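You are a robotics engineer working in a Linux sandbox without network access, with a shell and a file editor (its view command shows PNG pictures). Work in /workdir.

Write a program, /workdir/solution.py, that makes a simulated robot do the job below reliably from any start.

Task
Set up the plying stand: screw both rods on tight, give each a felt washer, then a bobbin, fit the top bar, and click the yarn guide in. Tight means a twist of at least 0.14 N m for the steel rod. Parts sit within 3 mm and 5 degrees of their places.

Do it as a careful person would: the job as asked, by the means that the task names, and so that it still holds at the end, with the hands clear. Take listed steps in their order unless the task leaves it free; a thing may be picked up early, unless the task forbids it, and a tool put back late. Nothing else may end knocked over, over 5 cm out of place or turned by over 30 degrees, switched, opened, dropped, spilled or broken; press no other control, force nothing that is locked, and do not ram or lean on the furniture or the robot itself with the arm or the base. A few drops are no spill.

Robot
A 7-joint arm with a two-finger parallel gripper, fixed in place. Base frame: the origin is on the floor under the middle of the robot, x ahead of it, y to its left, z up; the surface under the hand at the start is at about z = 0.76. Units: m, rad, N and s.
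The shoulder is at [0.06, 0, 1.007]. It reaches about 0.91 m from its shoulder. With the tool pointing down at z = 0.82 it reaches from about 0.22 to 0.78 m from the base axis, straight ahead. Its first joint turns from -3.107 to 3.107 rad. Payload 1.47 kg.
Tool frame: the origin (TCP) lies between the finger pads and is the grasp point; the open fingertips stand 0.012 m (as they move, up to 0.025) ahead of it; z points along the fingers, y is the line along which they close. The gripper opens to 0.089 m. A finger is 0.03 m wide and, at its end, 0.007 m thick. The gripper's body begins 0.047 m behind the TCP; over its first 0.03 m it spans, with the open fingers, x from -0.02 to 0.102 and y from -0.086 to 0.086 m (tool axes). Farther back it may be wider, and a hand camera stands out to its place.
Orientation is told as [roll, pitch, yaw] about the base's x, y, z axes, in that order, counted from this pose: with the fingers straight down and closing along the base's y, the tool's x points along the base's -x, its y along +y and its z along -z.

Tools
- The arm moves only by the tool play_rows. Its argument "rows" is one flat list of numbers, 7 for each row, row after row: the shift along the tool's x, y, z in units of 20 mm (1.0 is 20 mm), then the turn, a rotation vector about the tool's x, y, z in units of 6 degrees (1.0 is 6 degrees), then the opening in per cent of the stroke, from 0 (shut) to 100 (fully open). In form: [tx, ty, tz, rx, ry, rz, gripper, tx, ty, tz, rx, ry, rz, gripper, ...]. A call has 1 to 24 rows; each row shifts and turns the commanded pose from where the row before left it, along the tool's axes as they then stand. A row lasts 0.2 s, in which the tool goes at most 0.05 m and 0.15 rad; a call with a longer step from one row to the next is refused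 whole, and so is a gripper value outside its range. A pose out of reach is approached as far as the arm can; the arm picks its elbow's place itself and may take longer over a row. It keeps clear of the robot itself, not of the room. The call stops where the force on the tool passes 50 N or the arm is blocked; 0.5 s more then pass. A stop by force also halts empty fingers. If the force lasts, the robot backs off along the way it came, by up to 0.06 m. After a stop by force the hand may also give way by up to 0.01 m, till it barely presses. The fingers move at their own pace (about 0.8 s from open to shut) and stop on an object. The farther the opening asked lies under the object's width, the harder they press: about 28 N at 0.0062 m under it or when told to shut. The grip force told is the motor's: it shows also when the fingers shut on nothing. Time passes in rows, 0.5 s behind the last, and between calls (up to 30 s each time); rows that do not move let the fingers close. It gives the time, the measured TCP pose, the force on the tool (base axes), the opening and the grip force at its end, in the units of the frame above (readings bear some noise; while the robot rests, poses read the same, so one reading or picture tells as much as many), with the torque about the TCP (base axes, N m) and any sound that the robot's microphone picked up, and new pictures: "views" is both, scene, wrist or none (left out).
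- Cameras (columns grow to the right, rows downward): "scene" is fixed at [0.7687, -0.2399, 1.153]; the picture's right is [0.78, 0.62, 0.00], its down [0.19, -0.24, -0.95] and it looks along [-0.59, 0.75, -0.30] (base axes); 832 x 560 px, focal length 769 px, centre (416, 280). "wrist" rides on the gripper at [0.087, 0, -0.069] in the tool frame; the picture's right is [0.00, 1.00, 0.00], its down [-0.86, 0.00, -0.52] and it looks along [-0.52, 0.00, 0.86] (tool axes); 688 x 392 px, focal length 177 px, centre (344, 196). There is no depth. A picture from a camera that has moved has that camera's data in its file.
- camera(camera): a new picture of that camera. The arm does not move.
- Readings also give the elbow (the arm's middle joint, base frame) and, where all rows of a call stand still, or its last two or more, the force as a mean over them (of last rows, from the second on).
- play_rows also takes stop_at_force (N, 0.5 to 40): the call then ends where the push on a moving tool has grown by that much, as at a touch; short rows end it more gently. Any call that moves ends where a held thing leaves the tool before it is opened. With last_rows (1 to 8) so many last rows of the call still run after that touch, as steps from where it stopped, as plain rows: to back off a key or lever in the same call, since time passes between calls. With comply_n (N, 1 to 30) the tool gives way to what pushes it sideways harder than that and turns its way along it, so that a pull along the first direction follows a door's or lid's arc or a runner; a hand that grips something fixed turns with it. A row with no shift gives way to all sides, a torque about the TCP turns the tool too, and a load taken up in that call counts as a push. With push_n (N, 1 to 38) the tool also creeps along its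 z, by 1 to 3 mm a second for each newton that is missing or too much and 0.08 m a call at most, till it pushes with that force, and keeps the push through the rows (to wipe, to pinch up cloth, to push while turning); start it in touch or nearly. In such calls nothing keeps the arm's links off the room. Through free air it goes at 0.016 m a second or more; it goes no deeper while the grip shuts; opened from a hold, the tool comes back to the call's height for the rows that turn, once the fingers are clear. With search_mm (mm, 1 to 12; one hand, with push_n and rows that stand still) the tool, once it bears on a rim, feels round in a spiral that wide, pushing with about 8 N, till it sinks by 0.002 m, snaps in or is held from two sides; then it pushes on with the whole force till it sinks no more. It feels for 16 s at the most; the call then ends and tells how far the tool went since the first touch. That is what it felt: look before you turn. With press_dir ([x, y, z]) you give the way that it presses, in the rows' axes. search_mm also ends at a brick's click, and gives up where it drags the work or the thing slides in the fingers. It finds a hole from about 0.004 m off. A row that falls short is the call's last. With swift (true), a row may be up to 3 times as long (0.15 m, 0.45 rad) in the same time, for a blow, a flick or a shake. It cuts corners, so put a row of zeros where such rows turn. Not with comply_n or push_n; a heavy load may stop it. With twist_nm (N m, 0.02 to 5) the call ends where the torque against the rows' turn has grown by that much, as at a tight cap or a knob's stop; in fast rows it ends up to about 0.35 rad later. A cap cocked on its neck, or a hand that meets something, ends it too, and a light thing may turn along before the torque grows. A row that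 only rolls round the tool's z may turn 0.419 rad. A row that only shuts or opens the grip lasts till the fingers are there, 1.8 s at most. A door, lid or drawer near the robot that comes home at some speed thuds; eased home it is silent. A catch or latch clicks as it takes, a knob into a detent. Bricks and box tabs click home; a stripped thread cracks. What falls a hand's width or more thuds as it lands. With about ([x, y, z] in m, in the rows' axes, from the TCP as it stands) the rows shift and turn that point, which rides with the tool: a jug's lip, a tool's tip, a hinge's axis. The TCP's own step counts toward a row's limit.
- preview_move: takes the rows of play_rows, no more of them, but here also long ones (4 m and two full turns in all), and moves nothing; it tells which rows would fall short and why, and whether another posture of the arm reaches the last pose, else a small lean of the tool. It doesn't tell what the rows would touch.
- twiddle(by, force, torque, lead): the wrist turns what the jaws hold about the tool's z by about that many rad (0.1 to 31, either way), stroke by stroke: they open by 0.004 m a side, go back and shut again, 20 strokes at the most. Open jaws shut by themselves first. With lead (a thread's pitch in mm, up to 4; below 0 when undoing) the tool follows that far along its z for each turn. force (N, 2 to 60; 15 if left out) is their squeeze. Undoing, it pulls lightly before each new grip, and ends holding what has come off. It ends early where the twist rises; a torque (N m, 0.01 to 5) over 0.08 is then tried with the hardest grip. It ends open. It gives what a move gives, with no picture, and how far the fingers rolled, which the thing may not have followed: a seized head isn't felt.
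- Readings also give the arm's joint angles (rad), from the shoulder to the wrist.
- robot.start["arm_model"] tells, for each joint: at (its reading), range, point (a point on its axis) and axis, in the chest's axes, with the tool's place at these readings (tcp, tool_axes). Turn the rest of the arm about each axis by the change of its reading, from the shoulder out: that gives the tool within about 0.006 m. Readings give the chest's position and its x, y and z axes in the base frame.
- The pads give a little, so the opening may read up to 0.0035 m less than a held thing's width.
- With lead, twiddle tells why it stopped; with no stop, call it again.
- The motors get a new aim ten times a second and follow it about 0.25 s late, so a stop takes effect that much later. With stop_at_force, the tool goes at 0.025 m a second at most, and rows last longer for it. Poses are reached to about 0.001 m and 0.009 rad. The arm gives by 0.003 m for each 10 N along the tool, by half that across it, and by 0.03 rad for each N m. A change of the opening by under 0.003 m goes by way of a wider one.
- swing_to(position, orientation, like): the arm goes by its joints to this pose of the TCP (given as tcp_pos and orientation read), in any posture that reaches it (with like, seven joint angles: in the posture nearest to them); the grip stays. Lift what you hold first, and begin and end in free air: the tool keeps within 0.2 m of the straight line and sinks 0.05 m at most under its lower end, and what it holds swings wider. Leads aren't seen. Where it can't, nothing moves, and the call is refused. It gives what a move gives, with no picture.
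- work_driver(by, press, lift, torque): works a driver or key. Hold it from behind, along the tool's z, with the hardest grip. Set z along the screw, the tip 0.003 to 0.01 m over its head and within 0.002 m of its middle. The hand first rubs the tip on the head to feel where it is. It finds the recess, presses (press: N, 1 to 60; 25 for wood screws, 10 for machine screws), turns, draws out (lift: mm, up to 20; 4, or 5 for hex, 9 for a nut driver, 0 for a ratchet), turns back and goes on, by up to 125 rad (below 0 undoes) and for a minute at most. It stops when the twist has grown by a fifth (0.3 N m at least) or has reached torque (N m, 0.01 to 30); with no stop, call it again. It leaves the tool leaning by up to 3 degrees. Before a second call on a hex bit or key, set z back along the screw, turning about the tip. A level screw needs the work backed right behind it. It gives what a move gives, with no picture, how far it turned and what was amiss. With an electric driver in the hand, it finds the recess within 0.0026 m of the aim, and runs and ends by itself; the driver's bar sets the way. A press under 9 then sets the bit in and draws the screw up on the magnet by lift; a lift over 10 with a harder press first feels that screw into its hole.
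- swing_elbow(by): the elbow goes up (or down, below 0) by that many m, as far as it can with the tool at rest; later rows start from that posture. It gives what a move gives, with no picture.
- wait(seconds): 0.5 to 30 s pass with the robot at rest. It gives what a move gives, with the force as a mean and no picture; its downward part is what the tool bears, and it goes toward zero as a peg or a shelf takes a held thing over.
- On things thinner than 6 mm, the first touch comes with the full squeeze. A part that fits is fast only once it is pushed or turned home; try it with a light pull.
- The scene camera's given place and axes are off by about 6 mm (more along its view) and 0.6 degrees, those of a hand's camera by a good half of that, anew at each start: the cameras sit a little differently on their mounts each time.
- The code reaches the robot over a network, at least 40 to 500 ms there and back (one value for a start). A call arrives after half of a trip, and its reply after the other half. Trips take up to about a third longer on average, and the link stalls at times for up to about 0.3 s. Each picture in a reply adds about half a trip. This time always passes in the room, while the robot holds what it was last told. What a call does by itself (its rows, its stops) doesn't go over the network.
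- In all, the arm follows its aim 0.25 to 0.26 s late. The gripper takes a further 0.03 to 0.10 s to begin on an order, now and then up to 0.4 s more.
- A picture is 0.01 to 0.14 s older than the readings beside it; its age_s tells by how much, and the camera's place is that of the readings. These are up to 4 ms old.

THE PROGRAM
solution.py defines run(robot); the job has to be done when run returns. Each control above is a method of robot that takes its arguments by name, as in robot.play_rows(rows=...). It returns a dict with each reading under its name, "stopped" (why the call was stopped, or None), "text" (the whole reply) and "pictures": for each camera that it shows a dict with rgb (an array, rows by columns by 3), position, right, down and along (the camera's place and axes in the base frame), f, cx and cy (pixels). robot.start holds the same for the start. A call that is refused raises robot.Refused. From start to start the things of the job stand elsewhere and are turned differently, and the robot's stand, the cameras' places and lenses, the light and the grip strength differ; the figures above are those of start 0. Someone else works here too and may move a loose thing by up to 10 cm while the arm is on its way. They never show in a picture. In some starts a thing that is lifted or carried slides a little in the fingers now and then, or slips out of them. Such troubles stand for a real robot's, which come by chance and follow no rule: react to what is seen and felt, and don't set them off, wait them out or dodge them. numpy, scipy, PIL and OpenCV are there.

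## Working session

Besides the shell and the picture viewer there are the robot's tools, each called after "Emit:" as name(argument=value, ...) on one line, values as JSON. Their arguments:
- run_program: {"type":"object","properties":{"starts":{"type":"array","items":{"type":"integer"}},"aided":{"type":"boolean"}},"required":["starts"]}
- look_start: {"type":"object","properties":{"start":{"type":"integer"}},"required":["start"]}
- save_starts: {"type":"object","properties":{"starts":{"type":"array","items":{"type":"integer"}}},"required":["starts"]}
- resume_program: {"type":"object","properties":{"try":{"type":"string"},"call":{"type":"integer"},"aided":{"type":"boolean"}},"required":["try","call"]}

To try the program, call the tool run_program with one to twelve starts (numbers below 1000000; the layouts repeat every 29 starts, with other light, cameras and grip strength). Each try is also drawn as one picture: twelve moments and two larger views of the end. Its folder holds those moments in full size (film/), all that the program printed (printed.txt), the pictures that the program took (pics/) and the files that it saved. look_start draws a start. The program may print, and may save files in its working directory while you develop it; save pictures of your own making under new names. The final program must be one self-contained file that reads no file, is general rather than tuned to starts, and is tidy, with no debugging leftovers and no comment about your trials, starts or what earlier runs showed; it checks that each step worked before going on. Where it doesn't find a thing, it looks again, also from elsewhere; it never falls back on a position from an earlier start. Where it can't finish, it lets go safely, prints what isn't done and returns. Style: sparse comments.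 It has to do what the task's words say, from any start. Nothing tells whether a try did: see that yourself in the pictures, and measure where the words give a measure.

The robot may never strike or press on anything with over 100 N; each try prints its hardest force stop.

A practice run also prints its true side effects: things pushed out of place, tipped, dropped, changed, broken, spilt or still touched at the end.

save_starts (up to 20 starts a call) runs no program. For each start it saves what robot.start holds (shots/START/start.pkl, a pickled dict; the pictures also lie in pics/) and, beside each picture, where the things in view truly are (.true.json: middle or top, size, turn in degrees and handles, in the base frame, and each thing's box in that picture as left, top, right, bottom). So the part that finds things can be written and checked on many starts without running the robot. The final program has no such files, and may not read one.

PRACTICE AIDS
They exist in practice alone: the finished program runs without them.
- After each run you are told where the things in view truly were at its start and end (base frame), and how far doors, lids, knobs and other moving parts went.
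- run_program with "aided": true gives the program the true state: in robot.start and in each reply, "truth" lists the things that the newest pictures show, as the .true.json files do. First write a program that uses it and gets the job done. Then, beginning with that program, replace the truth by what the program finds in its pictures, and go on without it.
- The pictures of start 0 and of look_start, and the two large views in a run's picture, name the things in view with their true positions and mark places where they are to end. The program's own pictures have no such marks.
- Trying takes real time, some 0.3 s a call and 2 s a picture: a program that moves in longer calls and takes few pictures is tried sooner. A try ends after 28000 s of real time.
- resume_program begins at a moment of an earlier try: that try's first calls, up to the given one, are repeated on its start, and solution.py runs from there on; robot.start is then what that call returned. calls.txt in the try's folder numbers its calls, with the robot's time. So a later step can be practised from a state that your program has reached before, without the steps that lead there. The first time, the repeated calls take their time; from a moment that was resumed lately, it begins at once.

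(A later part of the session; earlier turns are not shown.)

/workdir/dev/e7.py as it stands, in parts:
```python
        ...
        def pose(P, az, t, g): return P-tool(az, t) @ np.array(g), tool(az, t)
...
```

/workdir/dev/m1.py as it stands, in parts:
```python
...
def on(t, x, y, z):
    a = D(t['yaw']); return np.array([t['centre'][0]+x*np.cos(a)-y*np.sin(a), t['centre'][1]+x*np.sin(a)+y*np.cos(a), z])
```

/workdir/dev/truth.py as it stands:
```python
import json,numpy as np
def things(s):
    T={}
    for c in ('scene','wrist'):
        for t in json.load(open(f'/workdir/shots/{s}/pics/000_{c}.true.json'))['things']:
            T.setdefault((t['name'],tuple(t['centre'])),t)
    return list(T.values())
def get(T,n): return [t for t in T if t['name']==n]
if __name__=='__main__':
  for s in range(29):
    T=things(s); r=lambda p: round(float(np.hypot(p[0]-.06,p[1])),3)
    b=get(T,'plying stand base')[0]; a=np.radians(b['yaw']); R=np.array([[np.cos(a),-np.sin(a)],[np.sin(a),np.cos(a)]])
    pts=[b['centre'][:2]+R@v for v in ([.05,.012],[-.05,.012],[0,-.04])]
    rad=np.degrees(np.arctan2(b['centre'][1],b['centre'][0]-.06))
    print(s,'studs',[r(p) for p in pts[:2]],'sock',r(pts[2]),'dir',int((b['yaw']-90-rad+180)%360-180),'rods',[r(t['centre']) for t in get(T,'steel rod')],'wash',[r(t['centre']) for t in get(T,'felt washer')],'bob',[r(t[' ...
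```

View /workdir/v/a.png

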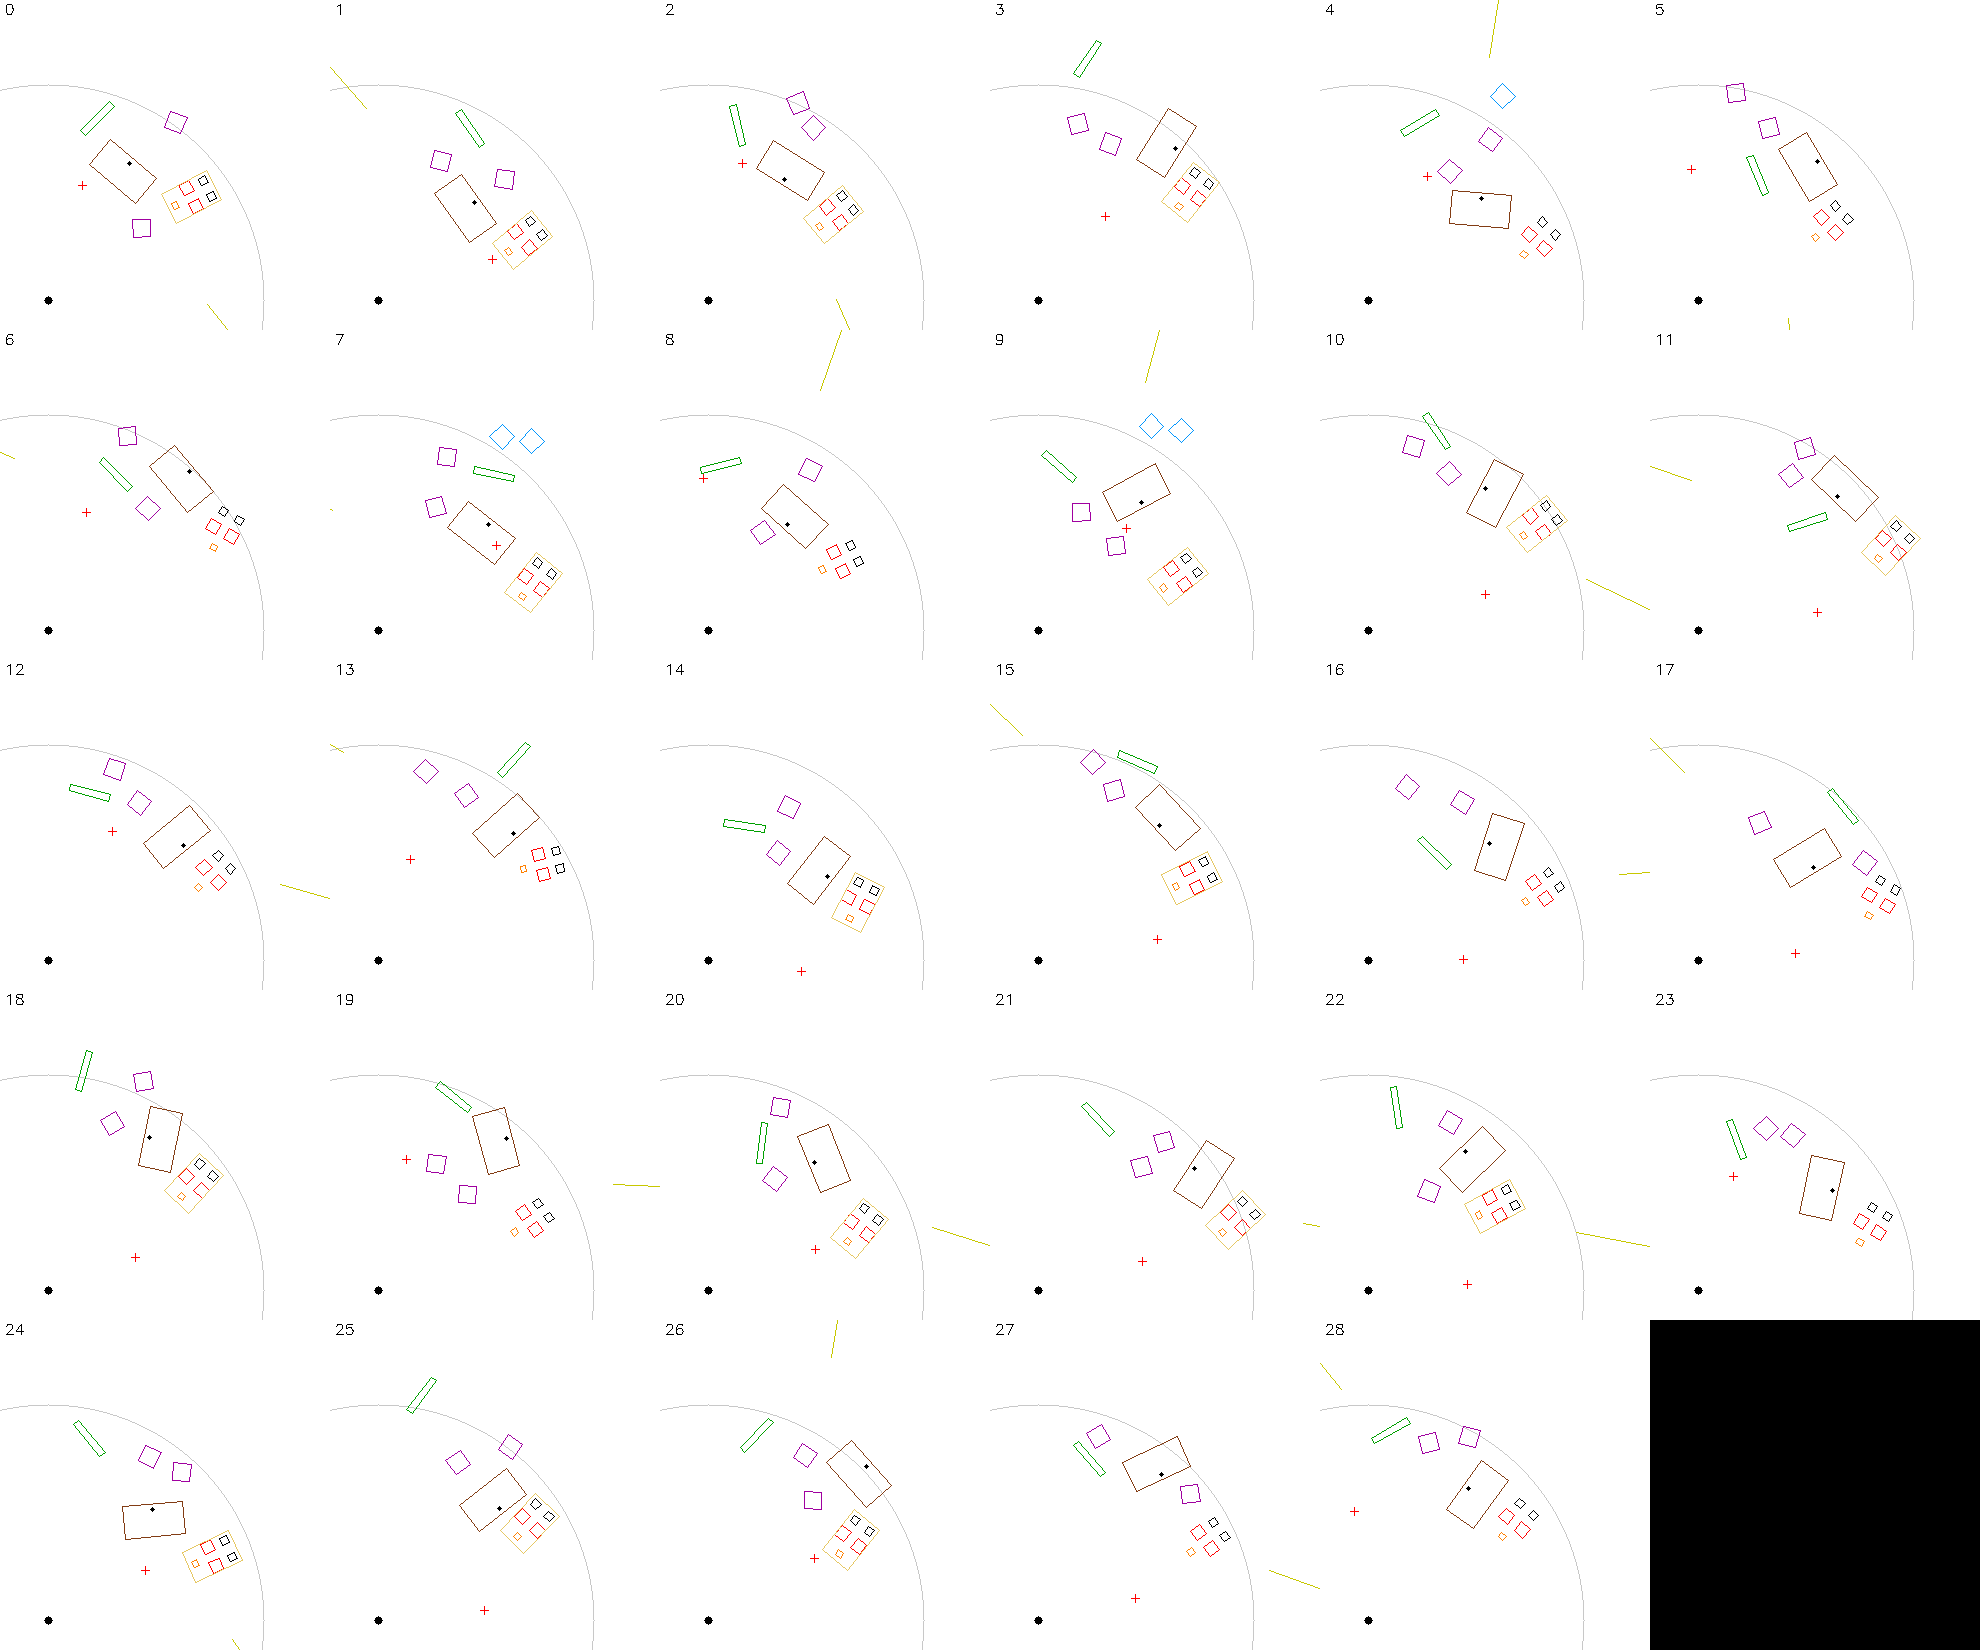

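```bash
cd /workdir; df -h . | tail -1; du -sh runs; python3 - <<'EOF'
import pickle,numpy as np
L=pickle.load(open('/workdir/runs/009_start0/log.pkl','rb'))
for i,d in enumerate(L):
    if 'text' in d and ('out of reach' in d['text'] or i in (2,5,12,47,57,72,78,85)):
        print(i,d['tcp_pos'],d['orientation'],d['joint angles'],d['elbow'],[l for l in d['text'].split('\n') if 'reach' in l], [k for k in d if 'reach' in k])
q=np.array([d['joint angles'] for d in L if 'joint angles' in d]); print(q.min(0),q.max(0))
EOF
cat dev/e5.py | head -70; ls pics | head
```

```text
/dev/vda        252G  1.8G   80G   3% /
371M	runs
2 [0.5572, 0.3066, 1.0302] [-0.004, -0.695, 2.063] [0.291, 0.429, -0.002, 1.41, 0.681, 1.485, 1.246] [0.2227, 0.0502, 1.2504] [] []
5 [0.5573, 0.3054, 0.8083] [0.002, -0.696, 2.054] [0.321, 0.675, 0.002, 1.644, 0.784, 1.108, 0.942] [0.2731, 0.0719, 1.2058] [] []
12 [0.3433, 0.3797, 1.0307] [-0.006, -0.697, 2.967] [0.489, 0.33, 0.209, 1.517, 0.463, 1.759, 0.86] [0.1791, 0.0798, 1.2692] [] []
24 [0.3934, 0.3791, 1.0295] [0.0, -0.702, -2.667] [0.675, 1.004, 0.297, 0.386, 0.051, 2.419, 0.473] [0.2625, 0.1825, 1.1206] ['out of reach, approached as far as the arm can: row 6 (row 6: the arm is stretched; short by 0.01 m and 0.122 rad)'] ['out of reach, approached as far as the arm can']
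47 [0.3738, 0.2386, 1.0804] [-0.002, -0.002, -2.491] [0.463, -0.288, 0.157, 2.007, 0.047, 1.421, -0.044] [0.0232, -0.009, 1.3023] [] []
57 [0.3365, 0.3824, 1.0806] [0.002, 0.005, -2.269] [0.574, -0.03, 0.365, 1.749, 0.007, 1.415, 0.065] [0.0846, 0.0374, 1.3015] [] []
67 [0.4744, 0.5765, 1.0796] [0.0, 0.237, -2.203] [0.88, 0.927, 0.309, 0.405, -0.269, 1.587, 0.063] [0.2172, 0.2136, 1.1445] ['out of reach, approached as far as the arm can: row 7 (row 7: the arm is stretched; short by 0.019 m and 0.017 rad)'] ['out of reach, approached as far as the arm can']
72 [0.4858, 0.5917, 0.8557] [0.004, 0.262, -2.194] [0.773, 0.853, 0.272, 1.213, -0.271, 0.846, 0.136] [0.2325, 0.1872, 1.1613] [] []
76 [0.4844, 0.5901, 1.0579] [0.002, 0.26, -2.194] [0.906, 0.942, 0.175, 0.447, -0.155, 1.499, 0.035] [0.2165, 0.2161, 1.135] ['out of reach, approached as far as the arm can: row 5 (row 5: the arm is stretched; short by 0.021 m and 0.0 rad)'] ['out of reach, approached as far as the arm can']
78 [0.258, 0.4429, 1.0586] [-0.003, 0.267, -2.269] [0.948, -0.185, 0.216, 2.051, -0.04, 1.014, 0.309] [0.0492, 0.003, 1.305] [] []
85 [0.2588, 0.4454, 0.9011] [0.0, 0.265, -2.269] [0.915, -0.005, 0.257, 2.335, -0.141, 0.564, 0.408] [0.0772, 0.0458, 1.3023] [] []
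[ 0.291 -0.29  -0.007  0.386 -0.85   0.564 -1.414] [1.103 1.004 0.552 2.475 0.784 2.419 2.658]
def run(robot):
    a = Arm(robot)
    try:
        S = [np.array([0.3367, 0.3826, 0]), np.array([0.2592, 0.4465, 0])]
        t = D(40); g = np.array([0.006, 0, 0.018])
        pose = lambda P, az: (P-tool(az, t) @ g, tool(az, t))
        def twist(P, n=1):
            v = []
            for i in range(n):
                d = a.d if i == 0 else a.take(robot.wait(seconds=0.5))
                v.append(d['ft_torque'][2]+np.cross(a.p-P, d['ft_force'])[2])
            return np.round(v, 3)
        for stud, az in zip(S, (D(-40+30), D(140+20))):
            P = stud+UP*0.802; a.g = 45
            p, R = pose(P, az)
            a.travel(np.r_[p[:2], 1.0], az, t)
            a.go(p+UP*0.02); a.go(p, step=0.005, stop_at_force=5); a.fine(p, R)
            a.grip(0, 'both'); a.tr('rod', 'base')
            for i in range(16):
                az -= D(2)
                p2, R2 = pose(P, az); p1, R1 = pose(P, az+D(2))
                a.go(a.cp+p2-p1, R2 @ R1.T @ a.cR, tag='turn')
                tw = twist(P, 4); print('   twist', tw, tw.mean())
                if i % 2: a.snap('scene'); a.tr('rod', 'base')
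                if tw.mean() > 0.4: break
            a.grip(45)
            a.go(np.r_[a.cp[:2], 1.0], views='both'); a.tr('rod', 'base')
    finally:
        a.save()
```

```bash
cd /workdir; mkdir -p src; cat > src/a_geometry.py <<'EOF'
"""Set up the plying stand: rods, felt washers, bobbins, top bar and yarn guide."""
from dataclasses import dataclass

import cv2
import numpy as np
from scipy import ndimage
from scipy.spatial.transform import Rotation

rad = np.radians
UP = np.array([0.0, 0.0, 1.0])
FLIP = np.diag([1.0, -1.0, -1.0])
SHOULDER = np.array([0.06, 0.0])

TABLE = 0.76
BASE_TOP = 0.789
BOARD_TOP = 0.778
FOOT_TOP = 0.805
ROD_SHOULDER = 0.924
ROD_TOP = 0.945
STUDS = ((0.05, 0.016), (-0.05, 0.016))
SOCKET = (0.0, -0.036)


class Trouble(Exception):
    """A step did not go as planned."""


def wrap(angle):
    return (angle + np.pi) % (2 * np.pi) - np.pi


def spin(angle):
    c, s = np.cos(angle), np.sin(angle)
    return np.array([[c, -s], [s, c]])


def bearing(points):
    points = np.asarray(points)
    return np.arctan2(points[..., 1] - SHOULDER[1], points[..., 0] - SHOULDER[0])


# A pose is [x, y, z, heading, roll, tilt] of the TCP. The heading points to the camera's
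# side of the hand, and a positive tilt leans the hand back to that side.
def axes_of(poses):
    return Rotation.from_euler("ZXY", np.asarray(poses)[..., 3:]).as_matrix() @ FLIP


def pose_for(point, grip, heading, tilt=0.0, roll=0.0):
    """The poses that put the tool-frame point grip at point."""
    angles = np.stack(np.broadcast_arrays(heading, roll, tilt), -1).astype(float)
    poses = np.concatenate([np.zeros_like(angles), angles], -1)
    poses[..., :3] = point - axes_of(poses) @ grip
    return poses


def raised(poses, height):
    return poses + np.r_[0, 0, height, 0, 0, 0]


def between(keys, step=0.04, turn=0.12):
    """Poses along the key poses, swinging round the robot so that the wrist stays in range."""
    keys = np.array(keys, float)
    side = np.unwrap(bearing(keys))
    polar = np.column_stack([side, np.linalg.norm(keys[:, :2] - SHOULDER, axis=1), keys[:, 2],
                             wrap(keys[:, 3] - side), keys[:, 4:]])
    path = [polar[:1]]
    for a, b in zip(polar, polar[1:]):
        d = b - a
        length = np.linalg.norm([d[0] * max(a[1], b[1]), d[1], d[2]])
        count = int(np.ceil(max(length / step, np.linalg.norm([d[0] + d[3], d[4], d[5]]) / turn)))
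        path.append(np.linspace(a, b, count + 1)[1:])
    side, radius, z, heading, roll, tilt = np.vstack(path).T
    return np.column_stack([SHOULDER[0] + radius * np.cos(side), SHOULDER[1] + radius * np.sin(side),
                            z, side + heading, roll, tilt])


class Kinematics:
    """How comfortably the arm reaches poses with its elbow up."""

    FREE = [0, 1, 3, 4, 5, 6]

    def __init__(self, start):
        model = start["arm_model"]
        chest = np.array(start["chest position"])
        self.at, self.axis = np.array(model["at"]), np.array(model["axis"])
        self.point, self.tcp = np.array(model["point"]) + chest, np.array(model["tcp"]) + chest
        self.tool = np.array(model["tool_axes"]).T

    def forward(self, q):
        turn, shift = np.tile(np.eye(3), (len(q), 1, 1)), np.zeros((len(q), 3))
        axes, points = [], []
        for j in range(7):
            axes.append(turn @ self.axis[j])
            points.append(turn @ self.point[j] + shift)
            joint = Rotation.from_rotvec(axes[j] * (q[:, j:j + 1] - self.at[j])).as_matrix()
            turn, shift = joint @ turn, np.einsum("nij,nj->ni", joint, shift - points[j]) + points[j]
        tcp = turn @ self.tcp + shift
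        jacobian = np.stack([np.hstack([np.cross(a, tcp - p), a]) for a, p in zip(axes, points)], -1)
        return tcp, turn @ self.tool, jacobian

    def solve(self, poses):
        side, axes = bearing(poses), axes_of(poses)
        q = np.tile([0.0, 0.4, 0.0, 1.5, 0.0, 1.3, 0.0], (len(poses), 1))
        q[:, 0], q[:, 6] = side, wrap(side - poses[:, 3])
        for _ in range(14):
            tcp, tool, jacobian = self.forward(q)
            error = np.hstack([poses[:, :3] - tcp,
                               Rotation.from_matrix(axes @ tool.transpose(0, 2, 1)).as_rotvec()])
            j = jacobian[:, :, self.FREE]
            jt = j.transpose(0, 2, 1)
            step = np.linalg.solve(jt @ j + 1e-4 * np.eye(6), jt @ error[..., None])[..., 0]
            q[:, self.FREE] += step / np.maximum(1, np.abs(step).max(1, keepdims=True) / 0.5)
        return q, np.linalg.norm(error, axis=1) < 0.002

    def room(self, poses):
        """Joint travel left before a stretched elbow, a straight wrist or a limit (rad)."""
        q, solved = self.solve(poses.reshape(-1, 6))
        left = np.min([q[:, 3] - 0.42, 2.95 - q[:, 3], 2.6 - np.abs(q[:, 4]), q[:, 5] - 0.15,
                       2.9 - q[:, 5], 2.95 - np.abs(q[:, 6])], axis=0)
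        return np.where(solved, left, -1.0).reshape(poses.shape[:-1])


def fingertip(gap):
    return np.interp(gap, [0.022, 0.038, 0.058, 0.089], [0.025, 0.024, 0.0212, 0.012])


def prism(outline, half_width):
    """Points on the sides of an extruded polygon, as (across, along the extrusion, z)."""
    corners = np.array(outline, float)
    edge = np.vstack([np.linspace(a, b, int(np.linalg.norm(b - a) / 9) + 2)[1:]
                      for a, b in zip(corners, np.roll(corners, -1, 0))])
    layers = np.linspace(-half_width, half_width, 2 * int(half_width / 9) + 3)
    return np.array([(u, v, z) for u, z in edge for v in layers]) / 1000


def hand_points(gap):
    """The hand's outer surface in the tool frame."""
    half, tip = 500 * gap, 1000 * fingertip(gap)
    finger = prism([(half, tip), (half + 7, tip), (half + 14, tip - 25), (half + 22, tip - 45),
                    (51 + 0.78 * half, -38 - 0.6 * half), (50, -90), (half, tip - 45)], 15)[:, [1, 0, 2]]
    ring = np.linspace(0, 2 * np.pi, 24, endpoint=False)
    wrist = [np.column_stack([r * np.cos(ring), r * np.sin(ring), 0 * ring + z])
             for r, z in ((0.045, -0.15), (0.05, -0.175), (0.08, -0.2), (0.125, -0.25))]
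    return np.vstack([finger, finger * [1, -1, 1],
                      prism([(-22, -47), (22, -47), (36, -145), (-36, -145)], 50),
                      prism([(-33, -80), (-55, -80), (-55, -120), (-33, -120)], 16),
                      prism([(75, -83), (96, -66), (107, -85), (86, -101), (36, -130), (36, -118)], 14),
                      *wrist])


def block(centre, top, radius=0.0, half=(0.0, 0.0), yaw=0.0):
    """An obstacle: a rounded rectangle that stands on the table."""
    return [centre[0], centre[1], yaw, half[0], half[1], radius, top]


def clearance(poses, points, blocks, enough=0.04):
    """The least distance from the tool-frame points to the obstacles, for each pose."""
    flat = poses.reshape(-1, 6)
    cloud = (points @ axes_of(flat).transpose(0, 2, 1) + flat[:, None, :3]).astype(np.float32)
    least = np.full(cloud.shape[:2], enough, np.float32)
    for x, y, yaw, half_x, half_y, radius, top in blocks:
        span = np.hypot(half_x, half_y) + radius + enough
        near = (cloud[..., 2] < top + enough) & (np.abs(cloud[..., 0] - x) < span)
        p = cloud[near]
        local = np.abs((p[:, :2] - (x, y)) @ spin(yaw)) - (half_x, half_y)
        aside = np.linalg.norm(np.maximum(local, 0), axis=1) + np.minimum(local.max(1), 0) - radius
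        above = p[:, 2] - top
        distance = np.where((aside > 0) & (above > 0), np.hypot(aside, above), np.maximum(aside, above))
        least[near] = np.minimum(least[near], distance)
    return least.min(1).reshape(poses.shape[:-1])


def pad_point(tilt, gap, depth):
    """The point between the pads that leaves their lowest corner depth below it."""
    x = np.clip(0.02 * np.sin(tilt), -0.006, 0.006)
    return np.array([x, 0, fingertip(gap) - (depth - (0.015 - abs(x)) * abs(np.sin(tilt))) / np.cos(tilt)])
EOF
cat > dev/feas.py <<'EOF'
import sys,pickle,time
sys.path[:0]=['dev','src']
from a_geometry import *
from truth import things,get
H=rad(np.arange(0,360,10))
def best(K,P,g,tilt,gap,B,lift,heads=H,roll=0.0):
    p=pose_for(np.array(P),g,heads,tilt,roll)
    room=np.minimum(K.room(p),K.room(raised(p,lift))); c=clearance(p,hand_points(gap),B)
    sc=np.minimum(room/0.6,c/0.02); i=np.argmax(np.minimum(sc,1)+0.01*room)
    return sc[i],room[i],c[i],np.degrees(wrap(heads[i]-bearing(P)))
f=lambda r:'%.2f/%2.0f/%4.0f'%(r[1],r[2]*1000,r[3])
for s in range(29):
    t0=time.time()
    T=things(s); K=Kinematics(pickle.load(open(f'shots/{s}/start.pkl','rb')))
    xy=lambda n:[np.array(t['centre'][:2]) for t in get(T,n)]
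    b=get(T,'plying stand base')[0]; yaw=rad(b['yaw']); on=lambda v:np.array(b['centre'][:2])+spin(yaw)@(np.array(v)-[0,0])
    studs=[on(v) for v in STUDS]; sock=on(SOCKET)
    bobs=[block(p,.86,.029) for p in xy('plying bobbin')]; guide=[block(xy('yarn guide')[0],.856,.011)]; rods=[block(p,.934,.005) for p in xy('steel rod')]
    seated=[block(p,.945,.005) for p in studs]
    out=[]
    # foot grip
    for k in range(2):
        B=bobs+guide+(rods[:1] if k==0 else seated[:1])
        p=pose_for(np.r_[studs[k],.802],pad_point(rad(40),.025,.011),H,rad(40))
        ok=(K.room(p)>.15)&(K.room(raised(p,.1))>.1)&(clearance(p,hand_points(.04),B)>.01)
        run=max(len(x) for x in ''.join('1' if o else '0' for o in np.r_[ok,ok]).split('0'))
        out.append('foot%d %3d'%(k,10*(run-1)))
    # guide
    B=[block(p,.911,.029) for p in studs]+seated+[block((studs[0]+studs[1])/2,.938,0,(.068,.011),yaw)]
    R=[]
    for t in (-30,-20,-10,-5,0,10,20):
      for z in (.836,.858):
        g=pad_point(rad(t),.02,.012)
        r=best(K,np.r_[sock,z],g,rad(t),.03,B,.04,rad(np.arange(0,360,5))); r2=best(K,np.r_[xy('yarn guide')[0],z-.011],g,rad(t),.035,[],.04)
        R.append((min(r[0],r2[0],1)-abs(t)*.002-(z>.84)*.2,t,z,f(r)))
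    out.append('guide %d %.3f %s'%max(R)[1:])
    # bar
    bar=get(T,'top bar')[0]; by=rad(bar['yaw']); R=[]
    B=[block(b['centre'],.789,0,(.1,.055),yaw)]+[block(p,.911,.029) for p in studs]+seated+guide
    for t in (-35,-30,-20,-10,0,10,20,30):
        g=pad_point(rad(t),.022,.0065)
        r=max((min(1,q[0])-abs(ro)*.01,ro,q) for ro in (0,-6,6,-12,12) for q in [best(K,np.r_[bar['centre'][:2],.769],g,rad(t),.036,B,.05,np.array([by,by+np.pi]),rad(ro))])
        r2=best(K,np.r_[(studs[0]+studs[1])/2,.933],g,rad(t),.036,[],.04,np.array([yaw,yaw+np.pi]))
        R.append((min(r[0],r2[0],1)-abs(t)*.004,t,r[1],f(r[2]),f(r2)))
    out.append('bar %d roll %d %s %s'%max(R)[1:])
    print(s,' | '.join(out),round(time.time()-t0,1))
EOF
python3 dev/feas.py; python3 - <<'EOF'
import sys; sys.path[:0]=['/workdir/src']
from a_geometry import *
print(hand_points(.04).shape)
EOF
```

```text
0 foot0 300 | foot1 100 | guide 20 0.836 1.05/12/ -14 | bar 0 roll 0 0.74/40/ -30 0.91/40/  80 4.4
1 foot0  80 | foot1  90 | guide 20 0.836 1.06/12/ -15 | bar 0 roll 0 0.80/40/  63 0.66/40/  79 5.8
2 foot0 100 | foot1 130 | guide -10 0.858 0.44/11/   3 | bar 0 roll 0 0.66/40/  23 0.95/40/  91 5.5
3 foot0  40 | foot1  80 | guide -30 0.836 0.66/13/  82 | bar -30 roll 0 0.37/40/ -22 0.30/40/   6 5.4
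4 foot0  80 | foot1 160 | guide -30 0.836 0.48/13/-122 | bar 0 roll 0 0.71/40/ -43 0.88/40/ -42 5.0
5 foot0  90 | foot1 110 | guide 20 0.836 0.44/12/ -24 | bar 10 roll 0 0.64/40/  48 1.08/40/  70 4.8
6 foot0  60 | foot1  60 | guide -5 0.858 0.49/ 5/  -8 | bar -10 roll 0 0.74/40/-111 0.59/40/  81 4.7
7 foot0 100 | foot1 200 | guide 20 0.836 1.15/12/   1 | bar 0 roll 0 0.80/40/ 115 0.84/40/  99 4.2
8 foot0  70 | foot1 100 | guide -10 0.858 0.42/11/  -3 | bar 0 roll 0 0.58/40/ -72 0.92/40/ -94 3.7
9 foot0  80 | foot1 100 | guide -30 0.836 0.85/13/  84 | bar 0 roll 0 0.58/40/-125 1.01/40/ -28 3.8
10 foot0  90 | foot1  50 | guide -30 0.836 0.88/13/ -95 | bar -10 roll 0 0.72/40/  53 0.83/40/  16 3.3
11 foot0  50 | foot1   0 | guide -20 0.836 0.31/11/   1 | bar 0 roll -6 0.60/40/ -27 -1.00/40/ -88 3.4
12 foot0  30 | foot1  90 | guide -30 0.836 0.75/13/ 105 | bar 0 roll 0 0.63/40/  89 0.99/40/  -6 3.4
13 foot0  30 | foot1  50 | guide -30 0.836 0.78/13/  72 | bar -30 roll -12 0.45/40/  -8 0.23/40/  -6 3.4
14 foot0 160 | foot1 110 | guide -30 0.836 0.78/13/  90 | bar 0 roll 6 0.60/40/  97 0.90/40/  11 3.9
15 foot0  60 | foot1  10 | guide -20 0.836 0.27/10/ -13 | bar 0 roll 12 0.66/36/ -86 0.52/40/ -95 3.4
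16 foot0 110 | foot1  70 | guide -30 0.836 0.80/13/ -79 | bar -20 roll 0 0.63/40/-102 0.60/40/  33 3.0
17 foot0 110 | foot1  80 | guide -30 0.836 0.60/13/  66 | bar 0 roll 6 0.73/40/ -98 0.93/40/ -14 3.1
18 foot0  90 | foot1  60 | guide -30 0.836 0.97/13/ -86 | bar -10 roll 0 0.52/40/  -7 0.87/40/  26 3.6
19 foot0  60 | foot1  90 | guide -5 0.858 0.38/10/ 145 | bar 0 roll 0 0.59/40/  73 0.83/40/  53 3.1
20 foot0  90 | foot1  80 | guide -30 0.836 0.38/13/ -45 | bar 10 roll 0 0.80/40/  13 0.95/40/-116 3.1
21 foot0  70 | foot1  50 | guide -30 0.836 0.74/13/ -88 | bar -10 roll 0 0.74/40/-118 0.71/40/  23 3.2
22 foot0  80 | foot1  60 | guide -30 0.836 0.88/13/ -85 | bar 0 roll 0 0.71/40/  17 0.99/40/  -6 3.3
23 foot0  50 | foot1 140 | guide -30 0.836 0.62/13/ 113 | bar 10 roll 0 0.76/40/  34 1.15/40/  37 2.6
24 foot0 300 | foot1 100 | guide -30 0.836 0.54/13/-117 | bar 0 roll 0 0.73/40/-127 0.90/40/ -37 2.6
25 foot0  40 | foot1  90 | guide -30 0.836 0.72/13/ 102 | bar -20 roll 0 0.59/40/ -26 0.47/40/ -10 2.6
26 foot0  10 | foot1  60 | guide -10 0.858 0.42/ 1/  -4 | bar 0 roll 0 0.77/40/ -29 -0.02/40/ -92 2.8
27 foot0  50 | foot1  60 | guide -30 0.836 0.93/13/  80 | bar -10 roll 0 0.67/40/-121 0.84/40/ -29 3.2
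28 foot0 170 | foot1  50 | guide -30 0.836 0.72/13/ -73 | bar 0 roll 0 0.76/40/ -53 0.99/40/   7 3.8
(1089, 3)
```

```bash
cd /workdir; cat > dev/feas2.py <<'EOF'
import sys,pickle,time
sys.path[:0]=['dev','src']
from a_geometry import *
from truth import things,get
H=rad(np.arange(0,360,5))
for t in (-62,-58,-55,-52,-33,-30,-27,35,38,40,43):
    g=pad_point(rad(t),.025,.010); p=pose_for(np.array([0,0,.802]),g,np.array([0.]),rad(t)); hp=hand_points(.04); body=hp[hp[:,2]<-.046]
    P=body@axes_of(p)[0].T+p[0,:3]
    # true (not swept) distance to the rod
    print(t,g.round(4),'rod clear %.1f'%(1000*clearance(p,body,[block((0,0),.945,.005)])[0]),'lowest body %.3f'%P[:,2].min())
for s in range(29):
    T=things(s); K=Kinematics(pickle.load(open(f'shots/{s}/start.pkl','rb')))
    xy=lambda n:[np.array(t['centre'][:2]) for t in get(T,n)]
    b=get(T,'plying stand base')[0]; yaw=rad(b['yaw']); on=lambda v:np.array(b['centre'][:2])+spin(yaw)@(np.array(v)-[0,0])
    studs=[on(v) for v in STUDS]; sock=on(SOCKET)
    bobs=[block(p,.86,.029) for p in xy('plying bobbin')]; guide=[block(xy('yarn guide')[0],.856,.011)]; rods=[block(p,.934,.005) for p in xy('steel rod')]
    seated=[block(p,.945,.005) for p in studs]
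    out=[]
    for k in range(2):
      for first in (1,0):
        B=bobs+guide+(rods if first else [seated[1-k]]); o=[]
        for t in (39,-58):
            p=pose_for(np.r_[studs[k],.802],pad_point(rad(t),.025,.011),H,rad(t))
            ok=(K.room(p)>.08)&(K.room(raised(p,.1))>.05)&(clearance(p,hand_points(.04),B)>.007)
            run=max(len(x) for x in ''.join('1' if o else '0' for o in np.r_[ok,ok]).split('0'))
            o.append('%3d'%(5*(min(run,73)-1)))
        out.append('stud%d r%.2f %s %s'%(k,np.linalg.norm(studs[k]-SHOULDER),'1st' if first else '2nd',' '.join(o)))
    print('%2d'%s,' | '.join(out))
EOF
python3 dev/feas2.py
```

```text
-62 [-0.006   0.      0.0204] rod clear 23.4 lowest body 0.806
-58 [-0.006   0.      0.0203] rod clear 14.2 lowest body 0.814
-55 [-0.006   0.      0.0202] rod clear 7.1 lowest body 0.819
-52 [-0.006   0.      0.0201] rod clear 0.0 lowest body 0.825
-33 [-0.006   0.      0.0187] rod clear -1.1 lowest body 0.848
-30 [-0.006   0.      0.0185] rod clear -2.7 lowest body 0.851
-27 [-0.006   0.      0.0182] rod clear -4.1 lowest body 0.853
35 [0.006  0.     0.0189] rod clear 1.8 lowest body 0.820
38 [0.006  0.     0.0192] rod clear 8.0 lowest body 0.814
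40 [0.006  0.     0.0193] rod clear 12.1 lowest body 0.810
43 [0.006  0.     0.0195] rod clear 18.3 lowest body 0.803
 0 stud0 r0.49 1st 310 125 | stud0 r0.49 2nd 220 125 | stud1 r0.47 1st 265 135 | stud1 r0.47 2nd 155  30
 1 stud0 r0.42 1st  90  60 | stud0 r0.42 2nd 100  60 | stud1 r0.40 1st 180  65 | stud1 r0.40 2nd 110  55
 2 stud0 r0.53 1st 105  95 | stud0 r0.53 2nd 145  65 | stud1 r0.53 1st 145 110 | stud1 r0.53 2nd 145 110
 3 stud0 r0.72 1st  55  25 | stud0 r0.72 2nd  40  20 | stud1 r0.62 1st  55  50 | stud1 r0.62 2nd  90  85
 4 stud0 r0.43 1st  95  70 | stud0 r0.43 2nd  70  55 | stud1 r0.51 1st 180  45 | stud1 r0.51 2nd 190  45
 5 stud0 r0.58 1st  50  35 | stud0 r0.58 2nd  50  35 | stud1 r0.55 1st 125  55 | stud1 r0.55 2nd 125 105
 6 stud0 r0.67 1st  65  35 | stud0 r0.67 2nd  55  35 | stud1 r0.65 1st  60  65 | stud1 r0.65 2nd  75  80
 7 stud0 r0.45 1st 120  40 | stud0 r0.45 2nd 100  20 | stud1 r0.47 1st 315  75 | stud1 r0.47 2nd 220 135
 8 stud0 r0.49 1st  85  35 | stud0 r0.49 2nd 140  55 | stud1 r0.50 1st 125  85 | stud1 r0.50 2nd 125  80
 9 stud0 r0.62 1st  90  55 | stud0 r0.62 2nd  90  70 | stud1 r0.53 1st 135  55 | stud1 r0.53 2nd 110  55
10 stud0 r0.58 1st 105  40 | stud0 r0.58 2nd  95  40 | stud1 r0.67 1st  70  50 | stud1 r0.67 2nd  65  20
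11 stud0 r0.70 1st  60  40 | stud0 r0.70 2nd  60  40 | stud1 r0.70 1st  55  65 | stud1 r0.70 2nd  25  15
12 stud0 r0.64 1st  45  30 | stud0 r0.64 2nd  70  25 | stud1 r0.55 1st  75  75 | stud1 r0.55 2nd 110 100
13 stud0 r0.67 1st  45  45 | stud0 r0.67 2nd  60  45 | stud1 r0.57 1st  65  50 | stud1 r0.57 2nd 105  50
14 stud0 r0.52 1st 165  40 | stud0 r0.52 2nd 240  50 | stud1 r0.42 1st 230  90 | stud1 r0.42 2nd 130 120
15 stud0 r0.66 1st  75  35 | stud0 r0.66 2nd  75  75 | stud1 r0.66 1st  75  15 | stud1 r0.66 2nd  25  15
16 stud0 r0.54 1st 125  55 | stud0 r0.54 2nd  75  55 | stud1 r0.63 1st  85  30 | stud1 r0.63 2nd  85  25
17 stud0 r0.55 1st 120  45 | stud0 r0.55 2nd  90  35 | stud1 r0.45 1st 220  95 | stud1 r0.45 2nd 100  90
18 stud0 r0.59 1st 100  40 | stud0 r0.59 2nd  85  40 | stud1 r0.68 1st  70  20 | stud1 r0.68 2nd  70  10
19 stud0 r0.65 1st  75  55 | stud0 r0.65 2nd  75  55 | stud1 r0.59 1st 100  45 | stud1 r0.59 2nd 100  70
20 stud0 r0.58 1st 105  30 | stud0 r0.58 2nd 105  45 | stud1 r0.62 1st  85  85 | stud1 r0.62 2nd  85  25
21 stud0 r0.63 1st  80  40 | stud0 r0.63 2nd  80  40 | stud1 r0.73 1st  55  35 | stud1 r0.73 2nd  55   0
22 stud0 r0.51 1st  90  30 | stud0 r0.51 2nd  60  30 | stud1 r0.61 1st  45  20 | stud1 r0.61 2nd  85  55
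23 stud0 r0.57 1st  65  50 | stud0 r0.57 2nd  60  40 | stud1 r0.49 1st 180  90 | stud1 r0.49 2nd 155 130
24 stud0 r0.44 1st 315 100 | stud0 r0.44 2nd 160 100 | stud1 r0.52 1st 105  70 | stud1 r0.52 2nd 105  35
25 stud0 r0.61 1st  50  30 | stud0 r0.61 2nd  85  35 | stud1 r0.51 1st  85  60 | stud1 r0.51 2nd 100  60
26 stud0 r0.69 1st  15   5 | stud0 r0.69 2nd  20  -5 | stud1 r0.68 1st  50   0 | stud1 r0.68 2nd  65  45
27 stud0 r0.70 1st  60  30 | stud0 r0.70 2nd  20   0 | stud1 r0.62 1st  90  45 | stud1 r0.62 2nd  85  45
28 stud0 r0.51 1st 175  60 | stud0 r0.51 2nd 105  60 | stud1 r0.61 1st  80  45 | stud1 r0.61 2nd  70  40
```

```bash
cd /workdir; cat dev/e4.py | head -60; cut -c1-210 runs/007*/printed.txt | sed -n 1,48p
```

```text
def run(robot):
    a = Arm(robot)
    try:
        S = [np.array([0.3370, 0.3838, 0]), np.array([0.2603, 0.4477, 0])]
        stud = S[0]; az = radial(stud)+2.6; a.g = 35
        a.travel(stud+UP*1.0, az); a.go(stud+UP*0.925); a.fine(stud+UP*0.925, tool(az))
        a.call('twiddle', by=25, force=25, torque=0.2, lead=1.25); a.snap('scene'); a.tr('rod', 'base')
        a.grip(0)
        for i in range(5):
            a.take(robot.play_rows(rows=[0, 0, 0, 0, 0, 0.3, 0]+[0]*14), 'roll')
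        a.snap('scene'); a.tr('rod', 'base')
        a.grip(35); a.cp, a.cR = a.p, a.R
        a.go(stud+UP*1.0)
        stud = S[1]; az = radial(stud)+2.6; z = 0.927
        a.travel(stud+UP*1.0, az); a.go(stud+UP*z); a.fine(stud+UP*z, tool(az))
        for k in range(6):
            a.grip(0)
            d = a.take(robot.play_rows(rows=[0, 0, 0.0026, 0, 0, 2.5, 0]*20, twist_nm=0.08, views='scene'), 'roll'); a.tr('rod', 'base')
            if d['stopped']: break
            a.grip(22)
            d = a.take(robot.play_rows(rows=[0, 0, 0, 0, 0, -50/13, 22]*13), 'back')
        for i in range(8):
            a.take(robot.play_rows(rows=[0, 0, 0, 0, 0, 0.4, 0]+[0]*14), 'roll')
        a.snap('scene'); a.tr('rod', 'base')
        a.grip(35); a.cp, a.cR = a.p, a.R
        a.go(stud+UP*1.0, views='both')
    finally:
        a.save()
1 travel t 317.6 [0.3375, 0.3841, 1.0014] [0.003, 0.005, -0.382] F [-0.4, -0.1, 0.5] [-0.02, 0.02, 0.0] gap 0.0309 0.0 q7 -1.822 None []
2 travel t 319.7 [0.3375, 0.3857, 1.0012] [0.0, -0.002, 0.41] F [0.4, -1.0, 0.6] [-0.02, 0.01, -0.02] gap 0.0309 0.1 q7 -2.606 None []
3 go t 320.9 [0.3368, 0.386, 0.9268] [0.0, -0.002, 0.408] F [-0.8, 1.4, 0.2] [-0.03, -0.01, 0.02] gap 0.0309 0.1 q7 -2.573 None []
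4 fine t 322.0 [0.338, 0.3833, 0.9243] [0.0, -0.002, 0.4] F [-0.1, 0.3, 0.3] [0.0, 0.0, 0.02] gap 0.0309 0.1 q7 -2.569 None []
5 fine t 323.1 [0.3369, 0.3842, 0.9255] [0.0, -0.002, 0.409] F [0.9, -0.3, 0.1] [-0.03, 0.0, 0.0] gap 0.0309 0.1 q7 -2.576 None []
6 twiddle t 364.3 [0.3366, 0.3825, 0.9232] [0.0, -0.004, 1.45] F [0.5, 0.0, 0.5] [0.0, 0.0, 0.04] gap 0.0172 0.2 q7 2.651 it turns too hard, or the strokes slip, at about 0.13 N m ['mean force: [0.27, -0.17, -0
       plying stand base [0.308, 0.427, 0.779] 141.0 0 [0.76, 0.798]
       steel rod [0.259, 0.446, 0.87] 39.0 0 [0.792, 0.948]
       steel rod [0.337, 0.383, 0.867] -66.0 0 [0.789, 0.945]
8 grip t 366.2 [0.3366, 0.3825, 0.9232] [0.0, -0.004, 1.45] F [0.3, -0.3, 0.5] [-0.02, 0.0, -0.01] gap 0.0099 27.8 q7 2.651 None ['mean force: [-0.18, -0.06, 0.13]']
9 roll t 367.6 [0.3366, 0.3826, 0.9232] [0.0, -0.003, 1.422] F [-1.0, 0.9, 0.1] [0.04, 0.0, 0.08] gap 0.0099 28.1 q7 2.679 None ['mean force: [0.08, 0.25, 0.31]']
10 roll t 369.0 [0.3365, 0.3825, 0.9231] [0.0, -0.003, 1.386] F [0.1, -0.1, 0.6] [-0.03, -0.01, 0.09] gap 0.0099 27.7 q7 2.717 None ['mean force: [-0.12, -0.47, 0.14]']
11 roll t 370.4 [0.3366, 0.3826, 0.9231] [0.0, -0.003, 1.356] F [0.6, -0.7, -1.0] [0.02, 0.06, 0.07] gap 0.0099 28.1 q7 2.745 None ['mean force: [-0.26, 0.21, 0.19]']
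12 roll t 371.8 [0.3365, 0.3826, 0.9231] [0.0, -0.004, 1.328] F [-0.5, 0.4, 1.2] [0.02, 0.02, 0.03] gap 0.0099 28.2 q7 2.775 None ['mean force: [0.02, -0.27, 0.2]']
13 roll t 373.2 [0.3365, 0.3827, 0.9232] [0.0, -0.003, 1.293] F [0.1, -0.3, -1.7] [-0.01, 0.02, 0.11] gap 0.0099 27.7 q7 2.81 None ['mean force: [-0.11, 0.03, -0.27]']
       plying stand base [0.308, 0.427, 0.779] 141.0 0 [0.76, 0.798]
       steel rod [0.259, 0.446, 0.87] 39.0 0 [0.792, 0.948]
       steel rod [0.337, 0.383, 0.867] -66.0 0 [0.789, 0.945]
15 grip t 374.9 [0.3365, 0.3827, 0.9231] [0.0, -0.003, 1.293] F [0.7, 0.1, -0.6] [0.0, 0.0, 0.01] gap 0.031 0.1 q7 2.81 None ['mean force: [0.32, 0.15, 0.18]']
16 go t 376.1 [0.3358, 0.3831, 1.0002] [0.0, -0.005, 1.293] F [-0.2, -0.6, 0.4] [-0.07, -0.03, 0.02] gap 0.031 0.1 q7 2.791 None []
17 travel t 381.8 [0.293, 0.4208, 1.0004] [-0.003, -0.005, -1.789] F [-0.2, -0.8, -0.3] [0.03, 0.02, 0.02] gap 0.031 0.0 q7 -0.281 None []
18 travel t 386.2 [0.2606, 0.4475, 1.0003] [0.0, -0.002, 0.613] F [-1.0, 0.0, 0.1] [0.01, -0.01, 0.0] gap 0.031 0.0 q7 -2.581 None []
19 go t 387.4 [0.2571, 0.4485, 0.9267] [0.0, -0.002, 0.609] F [0.3, -0.8, 0.0] [0.01, -0.02, 0.02] gap 0.031 0.1 q7 -2.538 None []
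20 fine t 388.4 [0.2602, 0.4474, 0.9264] [0.0, -0.002, 0.609] F [-0.6, -0.6, -0.1] [-0.02, -0.02, 0.02] gap 0.031 0.1 q7 -2.545 None []
21 grip t 389.9 [0.2608, 0.4471, 0.9264] [0.0, -0.002, 0.609] F [0.7, 0.6, -0.9] [0.03, 0.02, -0.04] gap 0.0101 28.1 q7 -2.546 None ['mean force: [-0.16, 0.34, -0.03]']
22 roll t 395.5 [0.2589, 0.4479, 0.9253] [0.007, -0.002, 1.66] F [-4.8, 1.1, -0.6] [0.04, 0.01, 0.01] gap 0.0101 27.8 q7 2.655 None []
       plying stand base [0.308, 0.427, 0.779] 141.0 0 [0.76, 0.798]
       steel rod [0.259, 0.446, 0.869] 99.0 0 [0.791, 0.947]
       steel rod [0.337, 0.383, 0.867] -66.0 0 [0.789, 0.945]
23 grip t 397.2 [0.2589, 0.448, 0.9254] [0.005, -0.002, 1.658] F [-0.8, 0.3, 0.2] [-0.01, 0.01, -0.02] gap 0.0189 0.0 q7 2.658 None ['mean force: [-0.1, 0.18, -0.33]']
24 back t 400.7 [0.2629, 0.4465, 0.9248] [0.001, 0.0, 0.609] F [0.4, 0.2, -0.5] [-0.01, -0.01, 0.01] gap 0.0189 0.0 q7 -2.541 None []
25 grip t 402.1 [0.2619, 0.4476, 0.9249] [0.003, 0.0, 0.607] F [-0.6, 2.0, -0.3] [0.05, 0.02, 0.02] gap 0.0101 28.2 q7 -2.538 None ['mean force: [-0.43, 1.91, -0.08]']
26 roll t 407.7 [0.259, 0.4491, 0.9238] [0.005, -0.004, 1.66] F [-4.1, 4.9, 0.0] [0.16, 0.09, -0.01] gap 0.0098 28.3 q7 2.662 None []
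       plying stand base [0.308, 0.427, 0.779] 141.0 0 [0.76, 0.798]
       steel rod [0.259, 0.446, 0.868] 163.0 0 [0.79, 0.946]
       steel rod [0.337, 0.383, 0.867] -66.0 0 [0.789, 0.945]
27 grip t 409.5 [0.2589, 0.4492, 0.9238] [0.003, -0.004, 1.658] F [0.6, 0.8, 0.8] [0.01, -0.01, -0.01] gap 0.0193 0.1 q7 2.665 None ['mean force: [-0.29, -0.17, 0.13]']
28 back t 412.9 [0.2627, 0.4459, 0.9233] [0.0, 0.002, 0.613] F [-0.2, -0.3, 0.0] [0.01, -0.02, 0.04] gap 0.0193 0.1 q7 -2.532 None []
29 grip t 414.4 [0.2616, 0.4476, 0.9231] [0.002, 0.002, 0.611] F [0.0, 3.2, 0.1] [0.03, 0.0, -0.07] gap 0.0103 28.1 q7 -2.527 None ['mean force: [-0.89, 2.21, -0.13]']
30 roll t 420.4 [0.2591, 0.4466, 0.9221] [0.004, 0.0, 1.995] F [0.1, -0.2, 0.2] [0.0, -0.01, -0.04] gap 0.0103 28.3 q7 2.334 stopped in row 20: the torque grew by the amount asked; the commanded pose is now the
       plying stand base [0.308, 0.427, 0.779] 141.0 0 [0.76, 0.798]
       steel rod [0.259, 0.446, 0.867] -84.0 0 [0.789, 0.945]
       steel rod [0.337, 0.383, 0.867] -66.0 0 [0.789, 0.945]
31 roll t 422.0 [0.259, 0.4465, 0.9221] [0.001, 0.0, 1.965] F [-0.6, -0.2, 0.4] [0.01, 0.0, 0.09] gap 0.0103 28.4 q7 2.363 None ['mean force: [-0.22, -0.25, 0.05]']
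32 roll t 423.4 [0.2591, 0.4464, 0.9221] [0.002, 0.0, 1.923] F [-1.1, 0.7, 1.1] [0.0, 0.01, 0.07] gap 0.0103 27.8 q7 2.403 None ['mean force: [0.16, -0.67, -0.03]']
33 roll t 424.9 [0.2591, 0.4462, 0.9221] [0.002, 0.0, 1.882] F [-0.1, -0.2, 0.3] [-0.01, -0.02, 0.09] gap 0.0103 28.3 q7 2.445 None ['mean force: [-0.21, -0.94, -0.17]']
34 roll t 426.4 [0.2592, 0.4465, 0.9221] [0.002, 0.002, 1.84] F [-1.9, -2.4, 0.8] [-0.04, 0.01, 0.07] gap 0.0103 27.7 q7 2.489 None ['mean force: [-1.39, -2.06, 0.71]']
35 roll t 427.8 [0.2592, 0.4463, 0.9221] [0.002, 0.002, 1.794] F [-0.1, -0.7, 0.3] [-0.02, -0.02, 0.06] gap 0.0103 27.7 q7 2.534 None ['mean force: [-0.32, -0.67, -0.38]']
```

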